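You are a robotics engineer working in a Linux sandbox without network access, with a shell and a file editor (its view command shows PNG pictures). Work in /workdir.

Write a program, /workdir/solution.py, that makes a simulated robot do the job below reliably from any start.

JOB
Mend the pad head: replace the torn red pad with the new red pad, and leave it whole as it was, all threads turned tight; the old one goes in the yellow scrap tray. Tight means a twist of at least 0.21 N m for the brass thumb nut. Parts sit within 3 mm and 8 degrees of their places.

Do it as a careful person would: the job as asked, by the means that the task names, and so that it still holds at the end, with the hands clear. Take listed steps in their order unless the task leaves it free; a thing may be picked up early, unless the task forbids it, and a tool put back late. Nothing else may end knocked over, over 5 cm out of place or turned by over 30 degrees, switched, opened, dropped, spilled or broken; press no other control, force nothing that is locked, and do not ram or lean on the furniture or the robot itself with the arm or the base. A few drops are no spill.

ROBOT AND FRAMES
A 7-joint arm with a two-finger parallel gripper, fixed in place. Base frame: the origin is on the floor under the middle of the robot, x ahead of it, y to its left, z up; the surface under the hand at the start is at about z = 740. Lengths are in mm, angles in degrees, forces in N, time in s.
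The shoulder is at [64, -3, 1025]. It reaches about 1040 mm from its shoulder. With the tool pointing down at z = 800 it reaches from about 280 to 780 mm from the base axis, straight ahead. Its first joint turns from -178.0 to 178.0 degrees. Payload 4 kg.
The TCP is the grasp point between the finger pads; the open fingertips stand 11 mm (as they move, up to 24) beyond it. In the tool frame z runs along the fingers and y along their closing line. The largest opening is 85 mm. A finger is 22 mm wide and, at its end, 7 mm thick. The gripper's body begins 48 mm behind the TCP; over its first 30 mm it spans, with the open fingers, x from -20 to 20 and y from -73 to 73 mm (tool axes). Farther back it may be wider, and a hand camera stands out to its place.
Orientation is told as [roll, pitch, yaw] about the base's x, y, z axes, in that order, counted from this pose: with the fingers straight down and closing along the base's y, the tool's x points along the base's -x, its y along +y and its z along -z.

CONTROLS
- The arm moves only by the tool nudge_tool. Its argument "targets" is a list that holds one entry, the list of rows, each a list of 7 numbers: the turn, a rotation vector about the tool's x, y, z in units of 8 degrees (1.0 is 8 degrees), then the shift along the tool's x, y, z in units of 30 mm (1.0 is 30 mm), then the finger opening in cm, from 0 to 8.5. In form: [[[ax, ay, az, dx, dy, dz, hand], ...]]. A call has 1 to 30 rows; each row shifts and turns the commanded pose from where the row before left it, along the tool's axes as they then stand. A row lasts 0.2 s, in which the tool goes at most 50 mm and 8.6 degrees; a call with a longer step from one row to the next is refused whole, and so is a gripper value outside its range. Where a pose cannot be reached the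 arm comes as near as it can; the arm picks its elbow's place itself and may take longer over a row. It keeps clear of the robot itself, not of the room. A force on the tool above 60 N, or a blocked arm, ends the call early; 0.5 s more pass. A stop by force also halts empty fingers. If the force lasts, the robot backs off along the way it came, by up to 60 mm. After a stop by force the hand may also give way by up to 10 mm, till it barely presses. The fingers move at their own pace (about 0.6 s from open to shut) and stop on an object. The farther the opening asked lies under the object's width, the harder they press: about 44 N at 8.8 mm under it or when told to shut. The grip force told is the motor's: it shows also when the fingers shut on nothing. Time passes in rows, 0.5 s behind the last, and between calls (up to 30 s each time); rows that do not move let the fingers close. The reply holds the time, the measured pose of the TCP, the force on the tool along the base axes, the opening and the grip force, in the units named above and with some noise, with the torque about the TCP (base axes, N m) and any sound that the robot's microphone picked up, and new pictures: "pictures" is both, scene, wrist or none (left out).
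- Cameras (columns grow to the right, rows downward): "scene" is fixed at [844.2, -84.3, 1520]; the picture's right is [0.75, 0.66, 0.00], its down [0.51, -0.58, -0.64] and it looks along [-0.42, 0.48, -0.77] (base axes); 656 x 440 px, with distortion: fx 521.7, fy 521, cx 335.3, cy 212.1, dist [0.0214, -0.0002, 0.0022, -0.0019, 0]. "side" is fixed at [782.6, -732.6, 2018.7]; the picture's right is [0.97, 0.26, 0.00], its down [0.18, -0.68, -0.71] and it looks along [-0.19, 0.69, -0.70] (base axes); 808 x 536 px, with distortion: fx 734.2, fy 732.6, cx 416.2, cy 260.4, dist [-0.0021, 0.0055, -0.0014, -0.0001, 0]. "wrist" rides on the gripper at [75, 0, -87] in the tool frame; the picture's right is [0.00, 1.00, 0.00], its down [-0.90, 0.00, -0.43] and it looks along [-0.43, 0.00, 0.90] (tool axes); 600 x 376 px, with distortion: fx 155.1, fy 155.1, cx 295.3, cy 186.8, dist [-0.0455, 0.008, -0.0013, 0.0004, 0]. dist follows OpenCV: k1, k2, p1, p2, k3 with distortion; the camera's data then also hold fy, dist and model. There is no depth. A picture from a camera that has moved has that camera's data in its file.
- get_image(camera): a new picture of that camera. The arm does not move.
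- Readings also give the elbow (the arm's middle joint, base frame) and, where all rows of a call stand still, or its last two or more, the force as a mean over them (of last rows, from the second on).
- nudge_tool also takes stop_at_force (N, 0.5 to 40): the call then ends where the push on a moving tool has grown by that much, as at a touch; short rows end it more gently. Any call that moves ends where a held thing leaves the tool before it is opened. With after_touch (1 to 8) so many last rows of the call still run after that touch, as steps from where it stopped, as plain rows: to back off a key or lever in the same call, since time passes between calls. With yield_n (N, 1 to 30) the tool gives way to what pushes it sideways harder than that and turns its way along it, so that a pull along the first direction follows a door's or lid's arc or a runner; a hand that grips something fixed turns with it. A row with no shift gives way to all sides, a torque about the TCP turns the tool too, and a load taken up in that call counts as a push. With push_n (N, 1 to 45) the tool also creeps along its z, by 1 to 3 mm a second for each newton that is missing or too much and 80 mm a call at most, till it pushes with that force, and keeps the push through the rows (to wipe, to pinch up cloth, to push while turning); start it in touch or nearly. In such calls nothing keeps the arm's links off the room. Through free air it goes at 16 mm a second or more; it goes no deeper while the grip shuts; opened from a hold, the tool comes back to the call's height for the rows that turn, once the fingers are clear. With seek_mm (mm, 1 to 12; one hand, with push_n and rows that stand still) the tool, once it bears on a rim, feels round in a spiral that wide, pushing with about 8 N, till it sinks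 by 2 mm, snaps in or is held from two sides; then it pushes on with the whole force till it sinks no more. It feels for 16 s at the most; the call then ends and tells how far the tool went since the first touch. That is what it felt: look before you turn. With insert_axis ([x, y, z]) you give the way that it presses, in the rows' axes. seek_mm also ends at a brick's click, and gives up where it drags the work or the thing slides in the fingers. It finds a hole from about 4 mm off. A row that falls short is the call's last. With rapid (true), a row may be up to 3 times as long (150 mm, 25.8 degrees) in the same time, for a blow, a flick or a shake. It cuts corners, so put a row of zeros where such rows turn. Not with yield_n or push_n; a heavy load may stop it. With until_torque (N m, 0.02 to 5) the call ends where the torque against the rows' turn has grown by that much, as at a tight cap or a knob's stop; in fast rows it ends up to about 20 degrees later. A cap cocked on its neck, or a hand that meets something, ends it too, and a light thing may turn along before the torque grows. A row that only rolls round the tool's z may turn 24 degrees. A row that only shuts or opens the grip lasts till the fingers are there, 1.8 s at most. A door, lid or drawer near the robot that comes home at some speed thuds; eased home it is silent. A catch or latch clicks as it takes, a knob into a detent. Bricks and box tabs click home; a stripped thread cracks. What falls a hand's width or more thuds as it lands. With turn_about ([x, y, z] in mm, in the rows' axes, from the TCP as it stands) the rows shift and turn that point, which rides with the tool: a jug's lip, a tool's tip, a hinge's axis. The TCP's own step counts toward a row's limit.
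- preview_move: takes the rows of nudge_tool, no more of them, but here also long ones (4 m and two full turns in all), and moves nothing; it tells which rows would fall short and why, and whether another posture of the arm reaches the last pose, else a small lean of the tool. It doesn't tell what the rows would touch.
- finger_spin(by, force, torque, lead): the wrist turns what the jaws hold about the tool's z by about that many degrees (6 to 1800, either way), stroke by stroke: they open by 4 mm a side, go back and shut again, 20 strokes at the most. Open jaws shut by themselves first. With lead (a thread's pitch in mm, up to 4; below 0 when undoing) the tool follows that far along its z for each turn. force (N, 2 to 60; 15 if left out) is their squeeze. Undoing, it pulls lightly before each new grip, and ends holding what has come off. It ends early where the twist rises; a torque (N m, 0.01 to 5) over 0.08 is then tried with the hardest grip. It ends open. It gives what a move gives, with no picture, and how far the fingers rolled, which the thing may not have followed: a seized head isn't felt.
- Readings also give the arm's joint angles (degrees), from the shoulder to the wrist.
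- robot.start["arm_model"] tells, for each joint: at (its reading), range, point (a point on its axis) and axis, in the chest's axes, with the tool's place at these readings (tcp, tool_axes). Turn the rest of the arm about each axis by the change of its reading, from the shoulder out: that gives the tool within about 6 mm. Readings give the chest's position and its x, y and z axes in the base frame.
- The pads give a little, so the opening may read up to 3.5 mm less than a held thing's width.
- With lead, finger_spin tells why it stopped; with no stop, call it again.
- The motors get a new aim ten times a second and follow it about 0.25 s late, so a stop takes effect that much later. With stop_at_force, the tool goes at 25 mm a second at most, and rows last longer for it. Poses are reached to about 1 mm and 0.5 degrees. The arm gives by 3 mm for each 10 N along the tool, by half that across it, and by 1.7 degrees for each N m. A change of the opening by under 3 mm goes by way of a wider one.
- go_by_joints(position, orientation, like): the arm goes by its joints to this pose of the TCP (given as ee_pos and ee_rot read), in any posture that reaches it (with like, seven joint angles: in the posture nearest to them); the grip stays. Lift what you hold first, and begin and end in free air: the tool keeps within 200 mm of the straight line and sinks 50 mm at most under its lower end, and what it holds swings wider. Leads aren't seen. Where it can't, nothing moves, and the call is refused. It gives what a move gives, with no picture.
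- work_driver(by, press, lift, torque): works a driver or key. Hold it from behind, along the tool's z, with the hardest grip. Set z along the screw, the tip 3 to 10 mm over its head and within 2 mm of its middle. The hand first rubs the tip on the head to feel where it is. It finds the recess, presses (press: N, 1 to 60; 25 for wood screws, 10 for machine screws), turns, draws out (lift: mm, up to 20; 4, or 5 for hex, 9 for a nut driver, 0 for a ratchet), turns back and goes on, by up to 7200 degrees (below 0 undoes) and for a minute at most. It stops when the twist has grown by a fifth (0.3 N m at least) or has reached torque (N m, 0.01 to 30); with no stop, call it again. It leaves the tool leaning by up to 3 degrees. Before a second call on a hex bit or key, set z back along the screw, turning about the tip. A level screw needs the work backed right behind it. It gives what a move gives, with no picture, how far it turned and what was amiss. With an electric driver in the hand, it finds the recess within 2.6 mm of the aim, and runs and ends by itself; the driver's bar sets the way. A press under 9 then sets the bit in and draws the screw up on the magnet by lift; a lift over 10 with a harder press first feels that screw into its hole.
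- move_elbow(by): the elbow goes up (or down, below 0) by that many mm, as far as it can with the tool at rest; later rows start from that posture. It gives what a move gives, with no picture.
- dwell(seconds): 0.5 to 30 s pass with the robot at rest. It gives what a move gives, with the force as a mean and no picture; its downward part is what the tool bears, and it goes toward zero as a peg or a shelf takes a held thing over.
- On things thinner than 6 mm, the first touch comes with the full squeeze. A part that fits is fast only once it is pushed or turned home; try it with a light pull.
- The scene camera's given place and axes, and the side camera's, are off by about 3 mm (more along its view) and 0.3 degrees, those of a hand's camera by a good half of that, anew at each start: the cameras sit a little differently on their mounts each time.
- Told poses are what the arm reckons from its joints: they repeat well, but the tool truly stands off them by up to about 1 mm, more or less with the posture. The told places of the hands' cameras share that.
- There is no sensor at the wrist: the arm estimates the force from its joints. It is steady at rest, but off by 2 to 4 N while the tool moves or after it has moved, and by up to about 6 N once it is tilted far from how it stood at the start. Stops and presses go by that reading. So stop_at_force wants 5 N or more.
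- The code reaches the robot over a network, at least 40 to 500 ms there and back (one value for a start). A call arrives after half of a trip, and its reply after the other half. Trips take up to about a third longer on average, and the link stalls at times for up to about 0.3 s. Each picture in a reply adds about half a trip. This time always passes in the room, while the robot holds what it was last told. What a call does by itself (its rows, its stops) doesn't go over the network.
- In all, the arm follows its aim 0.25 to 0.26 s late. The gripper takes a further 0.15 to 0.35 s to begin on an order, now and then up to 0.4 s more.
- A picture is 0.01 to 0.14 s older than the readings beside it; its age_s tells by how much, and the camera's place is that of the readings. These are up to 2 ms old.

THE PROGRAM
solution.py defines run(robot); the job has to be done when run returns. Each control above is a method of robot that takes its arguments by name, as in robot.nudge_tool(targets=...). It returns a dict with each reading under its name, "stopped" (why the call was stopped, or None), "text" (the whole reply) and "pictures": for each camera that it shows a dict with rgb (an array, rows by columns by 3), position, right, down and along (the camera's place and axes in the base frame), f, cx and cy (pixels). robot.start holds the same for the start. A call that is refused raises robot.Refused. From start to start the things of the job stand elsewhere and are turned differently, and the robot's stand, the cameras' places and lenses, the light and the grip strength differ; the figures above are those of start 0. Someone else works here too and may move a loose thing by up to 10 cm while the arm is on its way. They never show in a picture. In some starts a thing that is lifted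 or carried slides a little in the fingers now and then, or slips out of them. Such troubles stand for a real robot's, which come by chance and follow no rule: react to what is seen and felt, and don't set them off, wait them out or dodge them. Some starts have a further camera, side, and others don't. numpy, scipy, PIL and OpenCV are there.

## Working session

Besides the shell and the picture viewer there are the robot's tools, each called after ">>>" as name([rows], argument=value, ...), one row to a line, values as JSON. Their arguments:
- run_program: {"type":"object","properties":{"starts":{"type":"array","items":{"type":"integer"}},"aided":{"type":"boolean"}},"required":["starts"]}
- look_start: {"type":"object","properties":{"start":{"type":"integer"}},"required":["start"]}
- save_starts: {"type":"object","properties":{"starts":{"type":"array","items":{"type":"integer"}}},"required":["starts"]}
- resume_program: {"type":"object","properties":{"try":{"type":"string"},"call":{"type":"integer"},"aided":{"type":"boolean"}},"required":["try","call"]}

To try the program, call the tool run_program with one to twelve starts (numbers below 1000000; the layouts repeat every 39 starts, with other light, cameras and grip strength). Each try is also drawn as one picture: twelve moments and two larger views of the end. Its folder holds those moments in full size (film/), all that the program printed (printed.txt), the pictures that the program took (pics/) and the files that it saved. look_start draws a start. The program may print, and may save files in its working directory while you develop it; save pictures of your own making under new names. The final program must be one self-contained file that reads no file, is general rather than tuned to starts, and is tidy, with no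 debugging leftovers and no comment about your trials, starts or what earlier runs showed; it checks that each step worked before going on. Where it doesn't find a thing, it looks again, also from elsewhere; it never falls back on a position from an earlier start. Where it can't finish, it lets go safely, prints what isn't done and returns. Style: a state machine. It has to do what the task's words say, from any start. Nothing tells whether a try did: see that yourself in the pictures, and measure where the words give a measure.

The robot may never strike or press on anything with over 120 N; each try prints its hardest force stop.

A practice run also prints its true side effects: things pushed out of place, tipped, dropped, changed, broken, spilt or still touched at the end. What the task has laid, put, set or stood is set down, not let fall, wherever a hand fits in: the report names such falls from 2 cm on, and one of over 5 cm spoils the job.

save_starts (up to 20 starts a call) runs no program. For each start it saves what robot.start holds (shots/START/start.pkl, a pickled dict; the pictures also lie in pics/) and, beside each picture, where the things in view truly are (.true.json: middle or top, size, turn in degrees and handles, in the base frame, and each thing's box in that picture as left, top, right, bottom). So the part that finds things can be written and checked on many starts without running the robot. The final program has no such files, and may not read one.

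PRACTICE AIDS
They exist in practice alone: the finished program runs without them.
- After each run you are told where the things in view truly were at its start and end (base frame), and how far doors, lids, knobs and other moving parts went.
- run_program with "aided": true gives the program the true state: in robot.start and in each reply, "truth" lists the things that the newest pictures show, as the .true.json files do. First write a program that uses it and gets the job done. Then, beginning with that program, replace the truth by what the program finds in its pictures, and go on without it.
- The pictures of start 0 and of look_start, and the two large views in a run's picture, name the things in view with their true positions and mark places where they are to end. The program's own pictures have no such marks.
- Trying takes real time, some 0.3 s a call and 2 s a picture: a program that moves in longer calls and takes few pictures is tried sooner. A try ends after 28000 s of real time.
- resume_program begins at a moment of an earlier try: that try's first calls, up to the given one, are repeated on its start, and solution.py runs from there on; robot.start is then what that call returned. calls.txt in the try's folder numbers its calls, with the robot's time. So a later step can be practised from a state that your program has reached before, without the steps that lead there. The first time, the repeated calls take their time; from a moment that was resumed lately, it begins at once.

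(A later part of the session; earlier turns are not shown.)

>>> run_program(starts=[1,2,3,4,5,6,7,8,9,10,11,12], aided=true)

```text
start 1: the program ran to its end; ended at 110 s after 61 calls; force stops 0; side effects: none; picture: runs/007_start1/film.png
truly, at the start (base frame, mm): blue printing pad middle [574.0, 430.0, 783.0], turned -45.0 degrees; new red pad middle [375.0, 461.0, 761.0], turned -174.0 degrees; white printing pad middle [642.0, 362.0, 783.0], turned -45.0 degrees; clamp plate middle [608.0, 396.0, 777.0], turned -45.0 degrees; dust cover middle [608.0, 396.0, 796.0], turned -45.0 degrees; brass thumb nut middle [534.0, 470.0, 788.0], turned -45.0 degrees; brass thumb nut middle [682.0, 322.0, 788.0], turned -45.0 degrees; torn red pad middle [608.0, 396.0, 783.0], turned -45.0 degrees; yellow scrap tray top [733.0, 168.0, 744.0], turned -11.0 degrees; scrap tray middle [733.0, 168.0, 760.0], turned -11.0 degrees; pad head middle [608.0, 396.0, 771.0], turned -45.0 degrees
truly, at the end (base frame, mm): blue printing pad middle [574.0, 430.0, 783.0], turned -45.0 degrees; new red pad middle [375.0, 459.0, 761.0], turned -174.0 degrees; white printing pad middle [642.0, 362.0, 783.0], turned -45.0 degrees; clamp plate middle [608.0, 396.0, 777.0], turned -45.0 degrees; dust cover middle [609.0, 396.0, 796.0], turned -45.0 degrees; brass thumb nut middle [534.0, 470.0, 788.0], turned -45.0 degrees; brass thumb nut middle [682.0, 322.0, 788.0], turned -45.0 degrees; torn red pad middle [608.0, 396.0, 783.0], turned -45.0 degrees; yellow scrap tray top [733.0, 168.0, 744.0], turned -11.0 degrees; pad head middle [608.0, 396.0, 771.0], turned -45.0 degrees
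5.0, 460.0, 846.0]
go t 78.2 p [375.3, 460.6, 788.9] r [0.0, 0.1, 6.0] F [-0.1, 1.0, -2.6] Tz 0.13 w 42.0 g 26.8 j7 98.7 
    HELD new red pad [-1.2  0.5 -2.9] 0.0 0 at [374.0, 461.0, 786.0]
go t 80.9 p [375.7, 459.9, 764.8] r [0.0, -0.1, 5.9] F [-2.5, 0.9, -0.6] Tz 0.11 w 42.0 g 26.5 j7 97.1 stopped in row 9: the force on the tool changed by as much as was asked; the commanded pose now lies on the row's line, as far along as the tool got
go t 82.5 p [375.7, 459.9, 764.9] r [0.0, 0.0, 5.9] F [-2.07, 1.11, -0.76] Tz 0.15 w 60.0 g 0.0 j7 97.2 
go t 84.1 p [375.6, 459.9, 850.1] r [0.1, -0.1, 5.9] F [0.6, -0.3, -2.8] Tz -0.12 w 60.0 g 0.0 j7 100.9 
   PAD [375.0, 460.0, 761.0] -174.0 0
go t 86.2 p [376.1, 458.8, 849.1] r [0.0, 0.0, 5.9] F [-0.7, 1.1, -2.7] Tz -0.2 w 60.0 g 0.2 j7 100.9 
   PAD [375.0, 460.0, 761.0] -174.0
go t 88.1 p [376.0, 458.9, 849.1] r [0.0, 0.0, 5.9] F [-0.27, 1.35, -2.78] Tz -0.17 w 60.0 g 0.1 j7 100.9 
go t 89.5 p [375.6, 459.3, 809.8] r [0.0, 0.0, 5.9] F [-0.4, -0.8, -1.3] Tz -0.05 w 60.0 g 0.1 j7 99.3 
go t 91.9 p [374.9, 459.5, 774.4] r [0.0, 0.0, 6.0] F [-1.6, -0.6, -1.1] Tz -0.09 w 60.0 g 0.2 j7 97.9 
go t 94.3 p [376.1, 458.8, 775.2] r [0.0, 0.0, 5.9] F [-2.64, 0.65, -1.62] Tz -0.02 w 34.0 g 26.5 j7 98.1 
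    HELD new red pad [ -0.1   0.2 -13.2] 0.1 0 at [376.0, 459.0, 762.0]
go t 97.2 p [375.6, 459.2, 849.9] r [0.1, 0.0, 5.9] F [-0.9, 1.3, -3.9] Tz -0.03 w 34.0 g 26.6 j7 101.3 
    HELD new red pad [ -0.6  -0.2 -13.9] 0.1 0 at [375.0, 459.0, 836.0]
go t 99.7 p [608.0, 395.2, 849.2] r [0.0, -0.1, -44.9] F [-3.0, 0.8, -1.7] Tz -0.11 w 34.0 g 26.5 j7 85.9 
    HELD new red pad [  0.1  -0.1 -12.2] -0.1 0 at [608.0, 395.0, 837.0]
go t 103.0 p [374.9, 459.3, 850.0] r [0.1, 0.0, 6.0] F [-1.1, -1.8, -1.8] Tz -0.02 w 34.0 g 26.8 j7 101.3 
    HELD new red pad [ -0.9  -0.2 -14. ] 0.0 0 at [374.0, 459.0, 836.0]
go t 104.3 p [375.7, 459.8, 789.7] r [0.1, -0.1, 5.9] F [0.4, 1.8, -0.7] Tz -0.04 w 34.0 g 26.2 j7 98.2 
    HELD new red pad [ -0.7   0.2 -13.7] 0.1 0 at [375.0, 460.0, 776.0]
go t 106.5 p [375.8, 459.0, 775.3] r [0.0, 0.0, 5.9] F [-1.9, 0.8, 1.0] Tz -0.06 w 34.0 g 26.5 j7 97.8 stopped in row 6: the force on the tool changed by as much as was asked; the commanded pose now lies on the row's line, as far along as the tool got
go t 108.1 p [375.8, 459.0, 775.3] r [0.0, 0.0, 5.9] F [-1.55, 1.04, 0.39] Tz -0.05 w 60.0 g 0.1 j7 97.7 
go t 109.8 p [375.2, 459.7, 850.5] r [0.1, 0.0, 5.9] F [-0.9, 0.0, -1.9] Tz -0.05 w 60.0 g 0.0 j7 101.0

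start 2: the program ran to its end; ended at 85 s after 61 calls; force stops 0; side effects: none; picture: runs/007_start2/film.png
truly, at the start (base frame, mm): blue printing pad middle [468.0, 465.0, 783.0], turned -45.0 degrees; new red pad middle [312.0, 597.0, 761.0], turned 1.0 degrees; white printing pad middle [536.0, 398.0, 783.0], turned -45.0 degrees; clamp plate middle [502.0, 432.0, 777.0], turned -45.0 degrees; dust cover middle [502.0, 432.0, 796.0], turned -45.0 degrees; brass thumb nut middle [428.0, 506.0, 788.0], turned -45.0 degrees; brass thumb nut middle [576.0, 357.0, 788.0], turned -45.0 degrees; torn red pad middle [502.0, 432.0, 783.0], turned -45.0 degrees; yellow scrap tray top [700.0, 252.0, 744.0], turned -65.0 degrees; pad head middle [502.0, 432.0, 771.0], turned -45.0 degrees; scrap tray middle [700.0, 252.0, 760.0], turned -65.0 degrees
truly, at the end (base frame, mm): blue printing pad middle [468.0, 466.0, 783.0], turned -45.0 degrees; new red pad middle [313.0, 597.0, 761.0], turned 1.0 degrees; white printing pad middle [536.0, 398.0, 783.0], turned -45.0 degrees; clamp plate middle [502.0, 432.0, 777.0], turned -45.0 degrees; dust cover middle [503.0, 432.0, 796.0], turned -45.0 degrees; brass thumb nut middle [428.0, 506.0, 788.0], turned -45.0 degrees; brass thumb nut middle [576.0, 357.0, 788.0], turned -45.0 degrees; torn red pad middle [502.0, 432.0, 783.0], turned -45.0 degrees; yellow scrap tray top [700.0, 252.0, 744.0], turned -65.0 degrees; pad head middle [502.0, 432.0, 771.0], turned -45.0 degrees; leaflet middle [719.0, 586.0, 873.0], turned -49.0 degrees
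597.0, 846.0]
go t 60.0 p [313.1, 597.0, 789.7] r [0.2, -0.2, 0.9] F [-1.3, -2.1, -1.1] Tz 0.11 w 42.0 g 33.9 j7 105.0 
    HELD new red pad [-1.1  0.  -2.7] 0.1 0 at [312.0, 597.0, 787.0]
go t 62.4 p [313.4, 597.2, 764.6] r [0.1, -0.1, 0.8] F [-0.4, -1.5, 0.9] Tz 0.17 w 42.0 g 34.1 j7 104.7 stopped in row 9: the force on the tool changed by as much as was asked; the commanded pose now lies on the row's line, as far along as the tool got
go t 63.6 p [313.4, 597.2, 764.6] r [0.1, -0.1, 0.8] F [-0.39, -1.11, 0.7] Tz 0.14 w 60.0 g 0.1 j7 104.7 
go t 64.9 p [312.9, 596.4, 850.2] r [0.2, -0.1, 0.8] F [-0.9, -1.5, 0.0] Tz 0.13 w 60.0 g 0.0 j7 105.6 
   PAD [312.0, 597.0, 761.0] 1.0 0
go t 66.3 p [313.0, 596.4, 850.1] r [0.1, -0.1, 0.8] F [-0.57, -1.5, -0.36] Tz 0.14 w 60.0 g 0.0 j7 105.6 
   PAD [312.0, 597.0, 761.0] 1.0
go t 67.5 p [313.0, 596.5, 850.1] r [0.1, -0.1, 0.8] F [-0.66, -1.41, 0.03] Tz 0.14 w 60.0 g 0.0 j7 105.6 
go t 68.5 p [313.4, 596.6, 809.5] r [0.1, -0.1, 0.8] F [-0.8, -0.8, -1.1] Tz 0.14 w 60.0 g 0.0 j7 105.0 
go t 70.6 p [312.9, 596.9, 774.5] r [0.1, -0.1, 0.8] F [-2.3, -2.0, 0.2] Tz 0.17 w 60.0 g 0.2 j7 104.4 
go t 72.1 p [312.5, 597.0, 774.9] r [0.1, -0.1, 0.8] F [-2.03, -1.64, -0.39] Tz 0.15 w 34.0 g 33.4 j7 104.4 
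    HELD new red pad [ -0.5  -0.  -12.9] 0.2 0 at [312.0, 597.0, 762.0]
go t 74.0 p [312.9, 596.8, 850.1] r [0.1, -0.1, 0.8] F [-0.3, -0.6, -0.7] Tz 0.11 w 34.0 g 33.4 j7 105.3 
    HELD new red pad [ -0.9   0.2 -13.1] 0.2 0 at [312.0, 597.0, 837.0]
go t 76.3 p [502.7, 431.5, 850.0] r [-0.1, 0.2, -45.0] F [-1.8, -0.5, -1.5] Tz 0.03 w 34.0 g 33.7 j7 86.1 
    HELD new red pad [ -0.1   0.6 -13. ] 0.0 0 at [503.0, 432.0, 837.0]
go t 78.8 p [313.4, 596.9, 849.9] r [0.0, -0.2, 1.0] F [-1.5, -1.2, -1.0] Tz 0.16 w 34.0 g 33.9 j7 105.2 
    HELD new red pad [ -0.4   0.1 -12.9] 0.0 0 at [313.0, 597.0, 837.0]
go t 79.9 p [313.6, 597.2, 790.5] r [0.1, -0.2, 0.9] F [0.7, -1.7, -0.1] Tz 0.16 w 34.0 g 34.1 j7 104.2 
    HELD new red pad [ -0.7  -0.2 -13.5] 0.1 0 at [313.0, 597.0, 777.0]
go t 81.7 p [313.1, 597.1, 774.8] r [0.1, -0.1, 0.9] F [-1.3, -1.2, 0.0] Tz 0.23 w 34.0 g 34.0 j7 104.7 stopped in row 6: the force on the tool changed by as much as was asked; the commanded pose now lies on the row's line, as far along as the tool got
go t 83.2 p [313.1, 597.1, 774.8] r [0.1, -0.1, 0.9] F [-1.1, -1.03, 0.37] Tz 0.22 w 60.8 g 0.0 j7 104.7 
go t 84.5 p [312.8, 596.4, 850.3] r [0.1, -0.1, 0.9] F [-0.9, -2.7, -0.2] Tz 0.16 w 60.8 g 0.1 j7 105.5

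start 3: the program ran to its end; ended at 84 s after 61 calls; force stops 0; side effects: none; picture: runs/007_start3/film.png
truly, at the start (base frame, mm): blue printing pad middle [468.0, 465.0, 783.0], turned -45.0 degrees; new red pad middle [324.0, 672.0, 761.0], turned 96.0 degrees; white printing pad middle [536.0, 398.0, 783.0], turned -45.0 degrees; clamp plate middle [502.0, 432.0, 777.0], turned -45.0 degrees; dust cover middle [502.0, 432.0, 796.0], turned -45.0 degrees; brass thumb nut middle [428.0, 506.0, 788.0], turned -45.0 degrees; brass thumb nut middle [576.0, 357.0, 788.0], turned -45.0 degrees; torn red pad middle [502.0, 432.0, 783.0], turned -45.0 degrees; yellow scrap tray top [674.0, 226.0, 744.0], turned -51.0 degrees; scrap tray middle [674.0, 226.0, 760.0], turned -51.0 degrees; pad head middle [502.0, 432.0, 771.0], turned -45.0 degrees; leaflet middle [696.0, 620.0, 873.0], turned -36.0 degrees
truly, at the end (base frame, mm): blue printing pad middle [468.0, 465.0, 783.0], turned -45.0 degrees; new red pad middle [300.0, 738.0, 761.0], turned 84.0 degrees; white printing pad middle [536.0, 398.0, 783.0], turned -45.0 degrees; clamp plate middle [502.0, 432.0, 777.0], turned -45.0 degrees; dust cover middle [503.0, 432.0, 796.0], turned -45.0 degrees; brass thumb nut middle [428.0, 506.0, 788.0], turned -45.0 degrees; brass thumb nut middle [576.0, 357.0, 788.0], turned -45.0 degrees; torn red pad middle [502.0, 432.0, 783.0], turned -45.0 degrees; yellow scrap tray top [674.0, 226.0, 744.0], turned -51.0 degrees; pad head middle [502.0, 432.0, 771.0], turned -45.0 degrees; leaflet middle [696.0, 620.0, 873.0], turned -36.0 degrees
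reach, approached as far as the arm can: row 1 (row 1: joint 4 at its end (1 is at the shoulder); short by 20.0 mm and 3.0 degrees)
go t 69.1 p [319.8, 678.8, 844.8] r [0.6, -0.3, 5.1] F [-0.2, -0.4, 0.0] Tz 0.07 w 60.0 g 0.1 j7 115.3 out of reach, approached as far as the arm can: row 1 (row 1: joint 4 at its end (1 is at the shoulder); short by 19.0 mm and 1.0 degrees)
go t 70.1 p [318.5, 678.9, 842.8] r [0.5, -0.2, 5.2] F [-1.1, -0.1, -0.8] Tz 0.23 w 60.0 g 0.0 j7 115.6 out of reach, approached as far as the arm can: row 1 (row 1: joint 4 at its end (1 is at the shoulder); short by 3.0 mm and 1.0 degrees)
go t 71.3 p [318.6, 678.0, 842.6] r [0.3, -0.2, 5.2] F [-0.2, -0.9, 0.7] Tz 0.21 w 28.1 g 0.1 j7 115.8 
    HELD new red pad [-13.4  61.  -81.9] -11.2 0 at [300.0, 738.0, 761.0]
go t 72.4 p [318.5, 678.0, 842.4] r [0.2, -0.2, 5.3] F [-0.1, -1.2, 1.0] Tz 0.2 w 28.1 g 0.2 j7 115.8 out of reach, approached as far as the arm can: row 1 (row 1: joint 4 at its end (1 is at the shoulder); short by 14.0 mm and 0.0 degrees)
    HELD new red pad [-13.2  61.2 -81.6] -11.3 0 at [300.0, 738.0, 761.0]
go t 75.2 p [501.6, 432.1, 849.9] r [0.1, 0.3, -45.2] F [-0.9, -1.1, 0.1] Tz 0.2 w 28.1 g 0.1 j7 84.1 
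    HELD new red pad [-358.6   72.3  -90.9] 39.2 0 at [300.0, 738.0, 761.0]
go t 78.2 p [346.3, 664.8, 849.5] r [0.2, 0.1, -15.5] F [-0.3, -0.1, 0.1] Tz 0.26 w 28.1 g 0.1 j7 97.6 out of reach, approached as far as the arm can: row 9 (row 9: joint 4 at its end (1 is at the shoulder); short by 20.0 mm and 2.0 degrees)
    HELD new red pad [-64.   57.9 -88.8] 9.5 0 at [300.0, 738.0, 761.0]
go t 79.4 p [342.4, 669.3, 844.2] r [0.5, 0.1, -15.1] F [-2.6, -0.2, 0.9] Tz 0.14 w 28.1 g 0.1 j7 97.8 out of reach, approached as far as the arm can: row 1 (row 1: joint 4 at its end (1 is at the shoulder); short by 18.0 mm and 0.0 degrees)
    HELD new red pad [-58.7  54.6 -83.8] 9.1 0 at [300.0, 738.0, 761.0]
go t 80.7 p [338.7, 671.6, 838.4] r [0.4, -0.4, -15.1] F [-2.7, 0.0, -0.3] Tz 0.22 w 28.1 g 0.1 j7 97.1 out of reach, approached as far as the arm can: row 3 (row 3: joint 4 at its end (1 is at the shoulder); short by 5.0 mm and 0.0 degrees)
go t 82.2 p [338.4, 670.9, 837.9] r [0.4, 0.1, -15.1] F [-0.4, 0.3, 1.5] Tz 0.21 w 60.0 g 0.0 j7 97.1 
go t 83.4 p [337.4, 671.1, 837.9] r [0.4, 0.1, -15.1] F [0.1, 0.7, 1.4] Tz 0.1 w 60.0 g 0.0 j7 97.0 out of reach, approached as far as the arm can: row 1 (row 1: joint 4 at its end (1 is at the shoulder); short by 26.0 mm and 0.0 degrees)

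start 4: the program ran to its end; ended at 72 s after 59 calls; force stops 0; side effects: none; picture: runs/007_start4/film.png
truly, at the start (base frame, mm): blue printing pad middle [397.0, 536.0, 783.0], turned -45.0 degrees; new red pad middle [281.0, 672.0, 761.0], turned 47.0 degrees; white printing pad middle [465.0, 468.0, 783.0], turned -45.0 degrees; clamp plate middle [431.0, 502.0, 777.0], turned -45.0 degrees; dust cover middle [431.0, 502.0, 796.0], turned -45.0 degrees; brass thumb nut middle [357.0, 576.0, 788.0], turned -45.0 degrees; brass thumb nut middle [506.0, 428.0, 788.0], turned -45.0 degrees; torn red pad middle [431.0, 502.0, 783.0], turned -45.0 degrees; yellow scrap tray top [687.0, 395.0, 744.0], turned -35.0 degrees; pad head middle [431.0, 502.0, 771.0], turned -45.0 degrees; scrap tray middle [687.0, 395.0, 760.0], turned -35.0 degrees
truly, at the end (base frame, mm): blue printing pad middle [397.0, 536.0, 783.0], turned -45.0 degrees; new red pad middle [281.0, 672.0, 761.0], turned 47.0 degrees; white printing pad middle [465.0, 468.0, 783.0], turned -45.0 degrees; clamp plate middle [431.0, 502.0, 777.0], turned -45.0 degrees; dust cover middle [436.0, 506.0, 797.0], turned -43.0 degrees; brass thumb nut middle [357.0, 576.0, 788.0], turned -45.0 degrees; brass thumb nut middle [506.0, 428.0, 788.0], turned -45.0 degrees; torn red pad middle [431.0, 502.0, 783.0], turned -45.0 degrees; yellow scrap tray top [687.0, 395.0, 744.0], turned -35.0 degrees; pad head middle [431.0, 502.0, 771.0], turned -45.0 degrees; leaflet middle [550.0, 771.0, 873.0], turned -59.0 degrees
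.0, 846.0]
go t 50.8 p [280.4, 672.1, 789.1] r [0.0, -0.2, -43.1] F [-0.5, -0.8, -1.0] Tz -0.05 w 42.0 g 22.0 j7 66.6 
    HELD new red pad [ 0.5  0.3 -2.1] 0.1 0 at [281.0, 672.0, 787.0]
go t 53.1 p [280.7, 672.1, 764.4] r [0.0, -0.2, -43.1] F [-0.5, -2.0, 0.1] Tz 0.12 w 42.0 g 21.4 j7 66.7 stopped in row 9: the force on the tool changed by as much as was asked; the commanded pose now lies on the row's line, as far along as the tool got
go t 54.3 p [280.8, 672.2, 764.5] r [0.0, -0.2, -43.1] F [-0.33, -1.5, 0.14] Tz 0.1 w 60.5 g 0.1 j7 66.7 
go t 55.4 p [280.6, 671.5, 849.6] r [0.0, -0.2, -43.1] F [0.1, 0.2, -1.0] Tz 0.07 w 60.5 g 0.1 j7 66.2 
   PAD [281.0, 672.0, 761.0] 47.0 0
go t 56.5 p [280.6, 671.7, 849.5] r [0.0, -0.2, -43.1] F [0.05, 0.37, -0.7] Tz 0.01 w 60.5 g 0.1 j7 66.2 
   PAD [281.0, 672.0, 761.0] 47.0
go t 57.3 p [280.6, 671.7, 849.5] r [0.0, -0.2, -43.1] F [-0.05, 0.38, -0.44] Tz 0.0 w 60.5 g 0.0 j7 66.2 
go t 58.2 p [280.7, 671.3, 809.3] r [-0.1, -0.2, -43.1] F [-0.2, 0.3, 0.7] Tz 0.0 w 60.5 g 0.0 j7 66.3 
go t 60.2 p [280.5, 671.8, 775.0] r [0.0, -0.2, -43.1] F [0.0, -1.1, 0.7] Tz 0.0 w 60.5 g 0.1 j7 66.4 
go t 61.8 p [280.6, 671.6, 775.2] r [0.0, -0.2, -43.1] F [-0.22, -1.15, 0.54] Tz 0.06 w 33.9 g 20.7 j7 66.4 
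    HELD new red pad [  0.7  -0.2 -13.2] 0.1 0 at [281.0, 671.0, 762.0]
go t 63.4 p [280.5, 672.1, 849.7] r [-0.1, -0.2, -43.1] F [0.1, 0.0, -0.5] Tz -0.05 w 33.9 g 21.0 j7 66.0 
    HELD new red pad [  0.4   0.3 -13.7] 0.1 0 at [281.0, 672.0, 836.0]
go t 65.3 p [429.8, 501.1, 850.0] r [0.1, 0.2, -44.8] F [-0.7, -0.6, -0.5] Tz 0.01 w 33.9 g 21.2 j7 83.9 
    HELD new red pad [  0.3   0.  -13. ] -0.2 0 at [430.0, 501.0, 837.0]
go t 67.4 p [280.9, 671.2, 849.3] r [0.0, -0.2, -43.2] F [0.1, -0.4, -1.0] Tz -0.02 w 33.9 g 20.7 j7 65.8 
    HELD new red pad [  0.2  -0.1 -13.3] 0.2 0 at [281.0, 671.0, 836.0]
go t 68.3 p [280.8, 672.9, 789.7] r [0.1, 0.0, -43.1] F [-0.4, 0.2, -0.8] Tz -0.02 w 33.9 g 21.0 j7 65.9 
    HELD new red pad [  0.1   0.2 -13.7] 0.1 0 at [281.0, 673.0, 776.0]
go t 70.2 p [280.0, 672.0, 775.1] r [0.0, 0.0, -43.1] F [0.4, -1.1, 0.7] Tz 0.1 w 33.9 g 21.0 j7 65.9 stopped in row 6: the force on the tool changed by as much as was asked; the commanded pose now lies on the row's line, as far along as the tool got
go t 71.3 p [280.0, 672.1, 775.1] r [0.0, -0.1, -43.1] F [0.67, -0.81, 0.6] Tz 0.04 w 59.8 g 0.1 j7 65.9 
go t 72.5 p [280.4, 671.9, 849.4] r [0.0, 0.0, -43.1] F [0.5, -0.6, -0.3] Tz -0.01 w 59.8 g 0.0 j7 65.7

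start 5: the program ran to its end; ended at 79 s after 61 calls; force stops 0; side effects: none; picture: runs/007_start5/film.png
truly, at the start (base frame, mm): blue printing pad middle [433.0, 359.0, 783.0], turned -45.0 degrees; new red pad middle [283.0, 378.0, 761.0], turned 98.0 degrees; white printing pad middle [501.0, 292.0, 783.0], turned -45.0 degrees; clamp plate middle [467.0, 325.0, 777.0], turned -45.0 degrees; dust cover middle [467.0, 325.0, 796.0], turned -45.0 degrees; brass thumb nut middle [392.0, 400.0, 788.0], turned -45.0 degrees; brass thumb nut middle [541.0, 251.0, 788.0], turned -45.0 degrees; torn red pad middle [467.0, 325.0, 783.0], turned -45.0 degrees; yellow scrap tray top [658.0, 80.0, 744.0], turned -35.0 degrees; pad head middle [467.0, 325.0, 771.0], turned -45.0 degrees
truly, at the end (base frame, mm): blue printing pad middle [433.0, 359.0, 783.0], turned -45.0 degrees; new red pad middle [284.0, 377.0, 761.0], turned 98.0 degrees; white printing pad middle [501.0, 292.0, 783.0], turned -45.0 degrees; clamp plate middle [467.0, 325.0, 777.0], turned -45.0 degrees; dust cover middle [467.0, 325.0, 796.0], turned -45.0 degrees; brass thumb nut middle [392.0, 400.0, 788.0], turned -45.0 degrees; brass thumb nut middle [541.0, 251.0, 788.0], turned -45.0 degrees; torn red pad middle [467.0, 325.0, 783.0], turned -45.0 degrees; yellow scrap tray top [658.0, 80.0, 744.0], turned -35.0 degrees; pad head middle [467.0, 325.0, 771.0], turned -45.0 degrees; leaflet middle [592.0, 485.0, 873.0], turned -36.0 degrees
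 378.0, 847.0]
go t 56.7 p [284.1, 377.9, 790.1] r [-0.1, 0.0, 7.9] F [1.6, 0.6, -1.2] Tz -0.04 w 42.0 g 43.1 j7 128.4 
    HELD new red pad [-1.1  0.3 -3.1] 0.1 0 at [283.0, 378.0, 787.0]
go t 58.9 p [284.2, 377.7, 765.0] r [-0.1, 0.1, 7.9] F [1.0, -0.1, 0.6] Tz -0.02 w 42.0 g 43.7 j7 127.9 stopped in row 8: the force on the tool changed by as much as was asked; the commanded pose now lies on the row's line, as far along as the tool got
go t 60.1 p [284.3, 377.7, 765.0] r [-0.1, 0.1, 7.9] F [1.8, -0.13, 0.32] Tz -0.01 w 60.0 g 0.0 j7 127.9 
go t 61.3 p [284.2, 378.0, 849.8] r [0.0, 0.0, 7.8] F [0.3, -1.5, 0.9] Tz -0.04 w 60.0 g 0.0 j7 127.1 
   PAD [283.0, 377.0, 761.0] 98.0 0
go t 62.5 p [284.6, 377.3, 849.9] r [-0.1, 0.1, 7.9] F [0.0, -0.9, -0.6] Tz 0.02 w 60.0 g 0.0 j7 127.2 
   PAD [283.0, 377.0, 761.0] 98.0
go t 63.4 p [284.6, 377.3, 849.9] r [-0.1, 0.1, 7.9] F [-0.05, -0.81, -0.91] Tz 0.04 w 60.0 g 0.0 j7 127.2 
go t 64.4 p [284.2, 376.8, 809.6] r [-0.1, 0.1, 7.9] F [-0.3, -1.3, -0.7] Tz -0.03 w 60.0 g 0.1 j7 128.0 
go t 66.4 p [284.1, 376.8, 774.0] r [-0.1, 0.1, 7.9] F [-0.1, 0.9, -0.5] Tz -0.01 w 60.0 g 0.0 j7 127.4 
go t 68.0 p [284.0, 377.2, 774.5] r [-0.1, 0.1, 7.9] F [0.44, 0.6, -1.53] Tz 0.0 w 34.0 g 34.9 j7 127.4 
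    HELD new red pad [ -1.   -0.  -13.5] 0.1 0 at [283.0, 377.0, 761.0]
go t 69.8 p [284.7, 376.7, 849.9] r [-0.1, 0.0, 7.9] F [0.0, 0.3, -3.1] Tz -0.06 w 34.0 g 34.7 j7 128.1 
    HELD new red pad [ -0.7   0.4 -12.9] 0.1 0 at [284.0, 377.0, 837.0]
go t 71.8 p [468.8, 324.2, 849.6] r [0.1, 0.2, -44.9] F [-0.3, 0.6, -3.5] Tz 0.05 w 34.0 g 34.7 j7 104.7 
    HELD new red pad [ -1.1  -0.  -13.6] -0.1 0 at [468.0, 325.0, 836.0]
go t 73.9 p [284.6, 376.7, 850.0] r [0.1, -0.3, 8.2] F [0.7, -0.2, -1.5] Tz -0.04 w 34.0 g 34.6 j7 127.8 
    HELD new red pad [ -0.6   0.4 -13. ] -0.2 0 at [284.0, 377.0, 837.0]
go t 74.9 p [284.4, 376.6, 789.7] r [0.1, -0.2, 8.1] F [1.4, -1.6, -1.8] Tz -0.03 w 34.0 g 34.3 j7 128.0 
    HELD new red pad [ -1.5  -0.4 -12.7] -0.1 0 at [283.0, 376.0, 777.0]
go t 76.9 p [284.7, 377.0, 774.9] r [0.0, -0.1, 8.0] F [0.5, -2.3, -0.9] Tz -0.08 w 34.0 g 34.5 j7 127.6 stopped in row 6: the force on the tool changed by as much as was asked; the commanded pose now lies on the row's line, as far along as the tool got
go t 78.1 p [284.7, 377.0, 774.8] r [0.0, -0.1, 8.0] F [0.6, -1.71, -1.16] Tz -0.03 w 60.8 g 0.0 j7 127.6 
go t 79.3 p [284.4, 376.6, 850.3] r [0.1, -0.2, 8.0] F [1.8, 0.3, -1.3] Tz -0.03 w 60.8 g 0.0 j7 127.0

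start 6: the program ran to its end; ended at 77 s after 61 calls; force stops 0; side effects: none; picture: runs/007_start6/film.png
truly, at the start (base frame, mm): blue printing pad middle [433.0, 430.0, 783.0], turned -45.0 degrees; new red pad middle [339.0, 307.0, 761.0], turned 51.0 degrees; white printing pad middle [500.0, 362.0, 783.0], turned -45.0 degrees; clamp plate middle [467.0, 396.0, 777.0], turned -45.0 degrees; dust cover middle [467.0, 396.0, 796.0], turned -45.0 degrees; brass thumb nut middle [392.0, 470.0, 788.0], turned -45.0 degrees; brass thumb nut middle [541.0, 322.0, 788.0], turned -45.0 degrees; torn red pad middle [467.0, 396.0, 783.0], turned -45.0 degrees; yellow scrap tray top [704.0, 241.0, 744.0], turned -62.0 degrees
truly, at the end (base frame, mm): blue printing pad middle [433.0, 430.0, 783.0], turned -45.0 degrees; new red pad middle [340.0, 307.0, 761.0], turned 51.0 degrees; white printing pad middle [500.0, 362.0, 783.0], turned -45.0 degrees; clamp plate middle [467.0, 396.0, 777.0], turned -45.0 degrees; dust cover middle [467.0, 396.0, 796.0], turned -45.0 degrees; brass thumb nut middle [392.0, 470.0, 788.0], turned -45.0 degrees; brass thumb nut middle [541.0, 322.0, 788.0], turned -45.0 degrees; torn red pad middle [467.0, 396.0, 783.0], turned -45.0 degrees; yellow scrap tray top [704.0, 241.0, 744.0], turned -62.0 degrees; pad head middle [467.0, 396.0, 771.0], turned -45.0 degrees; scrap tray middle [704.0, 241.0, 760.0], turned -62.0 degrees; leaflet middle [658.0, 631.0, 873.0], turned -35.0 degrees
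.0]
go t 54.8 p [339.9, 307.4, 789.9] r [0.1, 0.2, -39.1] F [-2.0, -1.6, -0.6] Tz 0.04 w 41.9 g 25.7 j7 101.8 
    HELD new red pad [-0.3  0.5 -2.9] 0.1 0 at [340.0, 308.0, 787.0]
go t 57.0 p [339.4, 306.7, 764.6] r [0.0, 0.1, -39.1] F [-0.9, -0.8, 1.4] Tz 0.14 w 41.9 g 25.1 j7 102.3 stopped in row 8: the force on the tool changed by as much as was asked; the commanded pose now lies on the row's line, as far along as the tool got
go t 58.2 p [339.4, 306.7, 764.6] r [0.0, 0.2, -39.1] F [-1.0, -0.6, 0.41] Tz 0.12 w 60.1 g 0.0 j7 102.3 
go t 59.5 p [339.9, 306.2, 850.5] r [0.1, 0.1, -39.1] F [0.7, -2.4, -0.7] Tz 0.07 w 60.5 g 0.0 j7 99.3 
   PAD [339.0, 307.0, 761.0] 51.0 0
go t 60.6 p [339.9, 306.3, 850.0] r [0.0, 0.2, -39.1] F [0.34, -1.62, -0.49] Tz 0.11 w 60.1 g 0.1 j7 99.3 
   PAD [339.0, 307.0, 761.0] 51.0
go t 61.5 p [339.9, 306.3, 850.1] r [0.0, 0.2, -39.1] F [-0.05, -1.21, -0.42] Tz 0.12 w 60.1 g 0.0 j7 99.3 
go t 62.4 p [339.1, 306.5, 810.3] r [0.0, 0.1, -39.1] F [1.7, -1.2, -1.4] Tz 0.12 w 60.5 g 0.1 j7 101.2 
go t 64.4 p [339.2, 306.7, 774.9] r [0.0, 0.2, -39.2] F [-0.5, 0.6, -0.3] Tz 0.13 w 60.1 g 0.0 j7 101.6 
go t 66.2 p [339.3, 306.9, 775.0] r [0.0, 0.2, -39.2] F [-0.51, 0.83, -0.63] Tz 0.17 w 34.1 g 25.2 j7 101.6 
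    HELD new red pad [ -0.3  -0.1 -13. ] 0.2 0 at [339.0, 307.0, 762.0]
go t 68.0 p [339.3, 307.1, 850.3] r [0.0, 0.2, -39.2] F [-0.1, -0.6, -1.7] Tz -0.03 w 34.1 g 25.0 j7 100.2 
    HELD new red pad [ -0.1  -0.3 -13.3] 0.2 0 at [339.0, 307.0, 837.0]
go t 69.6 p [467.9, 395.4, 849.7] r [0.1, 0.0, -45.1] F [-1.1, 0.3, -0.1] Tz 0.07 w 34.1 g 25.5 j7 97.6 
    HELD new red pad [ -0.4   0.5 -13.7] 0.1 0 at [468.0, 396.0, 836.0]
go t 71.4 p [339.1, 306.3, 849.8] r [0.0, 0.2, -39.1] F [0.8, -0.5, -0.2] Tz 0.15 w 34.1 g 25.3 j7 100.2 
    HELD new red pad [ -0.5   0.5 -12.8] 0.1 0 at [339.0, 307.0, 837.0]
go t 72.3 p [339.7, 306.7, 789.4] r [0.0, 0.1, -39.1] F [0.3, 0.0, -1.5] Tz 0.19 w 34.1 g 24.8 j7 101.1 
    HELD new red pad [  0.1   0.4 -13.4] 0.1 0 at [340.0, 307.0, 776.0]
go t 74.2 p [339.6, 306.6, 774.9] r [0.0, 0.2, -39.1] F [0.4, -0.9, -0.4] Tz -0.01 w 34.1 g 25.5 j7 101.1 stopped in row 6: the force on the tool changed by as much as was asked; the commanded pose now lies on the row's line, as far along as the tool got
go t 75.5 p [339.6, 306.6, 774.9] r [0.0, 0.2, -39.1] F [0.75, -0.39, -0.9] Tz -0.01 w 60.1 g 0.0 j7 101.1 
go t 76.9 p [338.8, 307.0, 849.9] r [0.0, 0.2, -39.1] F [-0.4, 0.0, -0.9] Tz -0.02 w 60.1 g 0.0 j7 98.5

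start 7: the program ran to its end; ended at 77 s after 61 calls; force stops 0; side effects: none; picture: runs/007_start7/film.png
truly, at the start (base frame, mm): blue printing pad middle [362.0, 430.0, 783.0], turned -45.0 degrees; new red pad middle [388.0, 553.0, 761.0], turned 65.0 degrees; white printing pad middle [430.0, 362.0, 783.0], turned -45.0 degrees; clamp plate middle [396.0, 396.0, 777.0], turned -45.0 degrees; dust cover middle [396.0, 396.0, 796.0], turned -45.0 degrees; brass thumb nut middle [322.0, 470.0, 788.0], turned -45.0 degrees; brass thumb nut middle [470.0, 322.0, 788.0], turned -45.0 degrees; torn red pad middle [396.0, 396.0, 783.0], turned -45.0 degrees; yellow scrap tray top [463.0, 138.0, 744.0], turned -39.0 degrees; pad head middle [396.0, 396.0, 771.0], turned -45.0 degrees; scrap tray middle [463.0, 138.0, 760.0], turned -39.0 degrees; leaflet middle [547.0, 663.0, 873.0], turned -51.0 degrees
truly, at the end (base frame, mm): blue printing pad middle [362.0, 430.0, 783.0], turned -45.0 degrees; new red pad middle [389.0, 553.0, 761.0], turned 65.0 degrees; white printing pad middle [430.0, 362.0, 783.0], turned -45.0 degrees; clamp plate middle [396.0, 396.0, 777.0], turned -45.0 degrees; dust cover middle [396.0, 396.0, 796.0], turned -45.0 degrees; brass thumb nut middle [322.0, 470.0, 788.0], turned -45.0 degrees; brass thumb nut middle [470.0, 322.0, 788.0], turned -45.0 degrees; torn red pad middle [396.0, 396.0, 783.0], turned -45.0 degrees; yellow scrap tray top [463.0, 138.0, 744.0], turned -39.0 degrees; pad head middle [396.0, 396.0, 771.0], turned -45.0 degrees; leaflet middle [547.0, 663.0, 873.0], turned -51.0 degrees; scrap tray middle [463.0, 138.0, 760.0], turned -39.0 degrees
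.0]
go t 55.1 p [389.5, 552.6, 790.8] r [0.3, -0.1, -25.2] F [-1.2, 0.1, 0.6] Tz -0.06 w 42.0 g 23.4 j7 95.5 
    HELD new red pad [-1.5 -0.3 -3.8] 0.2 0 at [388.0, 553.0, 787.0]
go t 57.3 p [390.0, 552.5, 765.4] r [0.2, 0.0, -25.2] F [-1.0, 0.0, 0.6] Tz 0.16 w 42.0 g 23.6 j7 95.4 stopped in row 8: the force on the tool changed by as much as was asked; the commanded pose now lies on the row's line, as far along as the tool got
go t 58.5 p [390.0, 552.5, 765.3] r [0.1, 0.0, -25.2] F [-0.94, 0.02, 0.15] Tz 0.13 w 60.4 g 0.1 j7 95.4 
go t 59.6 p [389.4, 552.7, 850.2] r [0.2, 0.0, -25.2] F [-0.4, -0.3, 0.8] Tz -0.02 w 60.4 g 0.0 j7 95.0 
   PAD [388.0, 553.0, 761.0] 65.0 0
go t 60.8 p [389.4, 552.8, 849.7] r [0.1, 0.0, -25.2] F [-0.39, -2.01, 0.52] Tz 0.04 w 60.4 g 0.0 j7 95.0 
   PAD [388.0, 553.0, 761.0] 65.0
go t 61.7 p [389.4, 552.8, 849.8] r [0.2, 0.0, -25.2] F [-0.3, -1.82, 0.88] Tz 0.04 w 60.4 g 0.0 j7 95.0 
go t 62.7 p [389.2, 552.6, 809.7] r [0.1, 0.0, -25.2] F [-1.0, 0.7, 0.7] Tz -0.05 w 60.4 g 0.0 j7 94.8 
go t 64.6 p [389.2, 552.5, 774.5] r [0.1, 0.0, -25.2] F [-0.1, 0.1, 0.3] Tz 0.1 w 60.4 g 0.1 j7 94.6 
go t 66.7 p [389.2, 552.5, 774.7] r [0.1, 0.0, -25.2] F [-0.43, -0.48, 0.75] Tz -0.06 w 34.0 g 23.4 j7 94.6 
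    HELD new red pad [ -1.3  -0.1 -13.7] 0.2 0 at [388.0, 553.0, 761.0]
go t 68.4 p [389.4, 552.4, 849.3] r [0.1, 0.0, -25.2] F [-1.0, -1.2, -1.8] Tz 0.03 w 34.0 g 23.3 j7 95.2 
    HELD new red pad [ -0.6   0.3 -13.3] 0.2 0 at [389.0, 553.0, 836.0]
go t 70.2 p [397.1, 395.2, 850.5] r [0.1, -0.1, -45.4] F [-0.4, -0.9, -0.5] Tz -0.16 w 34.0 g 23.0 j7 87.2 
    HELD new red pad [ -1.4  -0.2 -13.5] 0.4 0 at [396.0, 396.0, 837.0]
go t 72.0 p [389.0, 552.8, 849.9] r [-0.2, -0.1, -25.1] F [0.0, -1.5, -1.1] Tz 0.01 w 34.0 g 23.1 j7 95.2 
    HELD new red pad [ -1.   -0.2 -12.9] 0.1 0 at [388.0, 553.0, 837.0]
go t 73.0 p [390.3, 553.1, 790.5] r [-0.2, -0.1, -25.2] F [-0.8, -0.7, -0.8] Tz -0.03 w 34.0 g 22.9 j7 94.9 
    HELD new red pad [ -1.2  -0.6 -13.5] 0.2 0 at [389.0, 553.0, 777.0]
go t 74.8 p [390.1, 552.3, 774.9] r [-0.2, -0.1, -25.2] F [-0.1, -1.9, 1.0] Tz 0.08 w 34.0 g 23.0 j7 94.8 stopped in row 6: the force on the tool changed by as much as was asked; the commanded pose now lies on the row's line, as far along as the tool got
go t 76.2 p [390.1, 552.3, 774.9] r [-0.2, -0.1, -25.2] F [-0.26, -1.61, 0.89] Tz 0.07 w 60.0 g 0.0 j7 94.8 
go t 77.4 p [389.6, 552.5, 850.0] r [0.0, -0.1, -25.2] F [-0.8, 0.0, -1.2] Tz -0.05 w 60.0 g 0.0 j7 94.6

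start 8: the program ran to its end; ended at 85 s after 61 calls; force stops 0; side effects: none; picture: runs/007_start8/film.png
truly, at the start (base frame, mm): blue printing pad middle [539.0, 465.0, 783.0], turned -45.0 degrees; new red pad middle [454.0, 402.0, 761.0], turned 100.0 degrees; white printing pad middle [607.0, 398.0, 783.0], turned -45.0 degrees; clamp plate middle [573.0, 432.0, 777.0], turned -45.0 degrees; dust cover middle [573.0, 432.0, 796.0], turned -45.0 degrees; brass thumb nut middle [498.0, 506.0, 788.0], turned -45.0 degrees; brass thumb nut middle [647.0, 357.0, 788.0], turned -45.0 degrees; torn red pad middle [573.0, 432.0, 783.0], turned -45.0 degrees; yellow scrap tray top [777.0, 228.0, 744.0], turned -59.0 degrees; pad head middle [573.0, 432.0, 771.0], turned -45.0 degrees
truly, at the end (base frame, mm): blue printing pad middle [539.0, 466.0, 783.0], turned -45.0 degrees; new red pad middle [454.0, 402.0, 761.0], turned 100.0 degrees; white printing pad middle [607.0, 398.0, 783.0], turned -45.0 degrees; clamp plate middle [573.0, 432.0, 777.0], turned -45.0 degrees; dust cover middle [573.0, 432.0, 796.0], turned -45.0 degrees; brass thumb nut middle [498.0, 506.0, 788.0], turned -45.0 degrees; brass thumb nut middle [647.0, 357.0, 788.0], turned -45.0 degrees; torn red pad middle [573.0, 432.0, 783.0], turned -45.0 degrees; yellow scrap tray top [777.0, 228.0, 744.0], turned -59.0 degrees; pad head middle [573.0, 432.0, 771.0], turned -45.0 degrees; leaflet middle [753.0, 595.0, 873.0], turned -63.0 degrees; scrap tray middle [777.0, 228.0, 760.0], turned -59.0 degrees
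4.0, 402.0, 847.0]
go t 60.5 p [454.7, 402.0, 788.5] r [-0.1, 0.1, 9.9] F [-0.7, 1.2, -0.4] Tz 0.03 w 42.1 g 23.0 j7 133.1 
    HELD new red pad [-0.7  0.1 -2.5] 0.1 0 at [454.0, 402.0, 786.0]
go t 63.0 p [454.7, 401.8, 764.2] r [-0.1, 0.0, 9.9] F [-0.7, -0.3, 3.1] Tz -0.05 w 42.1 g 23.5 j7 132.5 stopped in row 9: the force on the tool changed by as much as was asked; the commanded pose now lies on the row's line, as far along as the tool got
go t 64.2 p [454.9, 401.9, 764.3] r [-0.1, 0.0, 9.9] F [0.09, 0.23, 1.49] Tz -0.08 w 60.5 g 0.1 j7 132.5 
go t 65.6 p [455.2, 401.4, 850.3] r [-0.1, 0.0, 9.9] F [-0.6, 1.3, -0.2] Tz -0.03 w 60.5 g 0.1 j7 133.7 
   PAD [454.0, 402.0, 761.0] 100.0 0
go t 67.0 p [455.0, 401.6, 849.9] r [-0.1, 0.1, 9.9] F [-0.88, 1.28, 0.34] Tz -0.02 w 60.5 g 0.1 j7 133.6 
   PAD [454.0, 402.0, 761.0] 100.0
go t 68.1 p [455.1, 401.7, 850.0] r [-0.1, 0.1, 9.9] F [-1.03, 1.42, 0.47] Tz -0.03 w 60.5 g 0.0 j7 133.6 
go t 69.2 p [454.8, 402.3, 810.4] r [-0.1, 0.1, 9.9] F [-1.6, 0.7, 0.2] Tz 0.08 w 60.5 g 0.0 j7 132.6 
go t 71.3 p [454.7, 402.1, 774.3] r [-0.1, 0.1, 9.9] F [-1.0, 0.3, 1.0] Tz 0.07 w 60.5 g 0.0 j7 132.7 
go t 73.0 p [454.8, 401.9, 774.7] r [-0.1, 0.0, 9.9] F [-0.78, 0.47, 1.11] Tz 0.07 w 33.9 g 22.2 j7 132.6 
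    HELD new red pad [ -0.8   0.3 -13.7] 0.1 0 at [454.0, 402.0, 761.0]
go t 74.9 p [455.5, 401.8, 850.9] r [-0.1, 0.1, 9.9] F [-1.3, 0.2, -0.7] Tz -0.14 w 33.9 g 22.3 j7 133.7 
    HELD new red pad [ -1.4   0.5 -12.9] 0.1 0 at [454.0, 402.0, 838.0]
go t 77.1 p [573.6, 432.4, 850.0] r [-0.1, 0.0, -45.0] F [-0.6, 0.3, -0.7] Tz -0.06 w 33.9 g 22.9 j7 92.9 
    HELD new red pad [ -0.8   0.  -13. ] 0.0 0 at [573.0, 433.0, 837.0]
go t 79.7 p [454.3, 401.2, 850.4] r [0.2, 0.1, 10.0] F [-2.1, 1.4, -0.2] Tz -0.05 w 33.9 g 22.4 j7 134.2 
    HELD new red pad [ -1.3  -0.  -13.4] 0.0 0 at [453.0, 401.0, 837.0]
go t 80.7 p [454.9, 402.3, 790.4] r [0.2, 0.0, 10.0] F [-0.6, 0.5, 0.0] Tz 0.1 w 33.9 g 23.0 j7 132.6 
    HELD new red pad [ -0.9  -0.2 -13.4] 0.0 0 at [454.0, 402.0, 777.0]
go t 82.7 p [455.4, 401.6, 774.7] r [0.1, 0.1, 10.0] F [-1.5, 1.0, 0.2] Tz 0.07 w 33.9 g 23.1 j7 132.4 stopped in row 6: the force on the tool changed by as much as was asked; the commanded pose now lies on the row's line, as far along as the tool got
go t 84.0 p [455.4, 401.7, 774.7] r [0.1, 0.1, 10.0] F [-1.78, 1.46, -0.1] Tz 0.08 w 60.1 g 0.1 j7 132.4 
go t 85.3 p [454.9, 401.5, 849.9] r [0.1, 0.1, 10.0] F [0.0, 0.2, 0.5] Tz -0.04 w 60.1 g 0.1 j7 133.4

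start 9: the program ran to its end; ended at 81 s after 61 calls; force stops 0; side effects: none; picture: runs/007_start9/film.png
truly, at the start (base frame, mm): blue printing pad middle [539.0, 465.0, 783.0], turned -45.0 degrees; new red pad middle [682.0, 455.0, 761.0], turned -125.0 degrees; white printing pad middle [607.0, 398.0, 783.0], turned -45.0 degrees; clamp plate middle [573.0, 432.0, 777.0], turned -45.0 degrees; dust cover middle [573.0, 432.0, 796.0], turned -45.0 degrees; brass thumb nut middle [498.0, 506.0, 788.0], turned -45.0 degrees; brass thumb nut middle [647.0, 357.0, 788.0], turned -45.0 degrees; torn red pad middle [573.0, 432.0, 783.0], turned -45.0 degrees; yellow scrap tray top [748.0, 251.0, 744.0], turned -67.0 degrees
truly, at the end (base frame, mm): blue printing pad middle [539.0, 466.0, 783.0], turned -45.0 degrees; new red pad middle [682.0, 455.0, 761.0], turned -125.0 degrees; white printing pad middle [607.0, 398.0, 783.0], turned -45.0 degrees; clamp plate middle [573.0, 432.0, 777.0], turned -45.0 degrees; dust cover middle [573.0, 432.0, 796.0], turned -45.0 degrees; brass thumb nut middle [498.0, 506.0, 788.0], turned -45.0 degrees; brass thumb nut middle [647.0, 357.0, 788.0], turned -45.0 degrees; torn red pad middle [573.0, 432.0, 783.0], turned -45.0 degrees; yellow scrap tray top [748.0, 251.0, 744.0], turned -67.0 degrees; pad head middle [573.0, 432.0, 771.0], turned -45.0 degrees; scrap tray middle [748.0, 251.0, 760.0], turned -67.0 degrees; leaflet middle [842.0, 643.0, 873.0], turned -42.0 degrees
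oached as far as the arm can: row 1 (row 1: joint 4 at its end (1 is at the shoulder); short by 24.0 mm and 2.0 degrees)
go t 68.1 p [639.8, 441.6, 837.5] r [0.7, -0.2, -39.0] F [-1.2, -1.1, 0.9] Tz 0.04 w 60.0 g 0.0 j7 103.2 out of reach, approached as far as the arm can: row 1 (row 1: joint 4 at its end (1 is at the shoulder); short by 25.0 mm and 1.0 degrees)
go t 69.1 p [639.5, 441.8, 835.3] r [0.6, -0.2, -39.0] F [-0.9, -0.4, 1.4] Tz 0.09 w 60.0 g 0.0 j7 103.2 out of reach, approached as far as the arm can: row 1 (row 1: joint 4 at its end (1 is at the shoulder); short by 3.0 mm and 1.0 degrees)
go t 71.0 p [638.4, 441.0, 835.3] r [0.4, -0.2, -39.0] F [0.0, -1.2, 0.4] Tz 0.05 w 28.0 g 0.1 j7 102.8 
    HELD new red pad [ 24.8  37.8 -74.7] 4.0 0 at [682.0, 455.0, 761.0]
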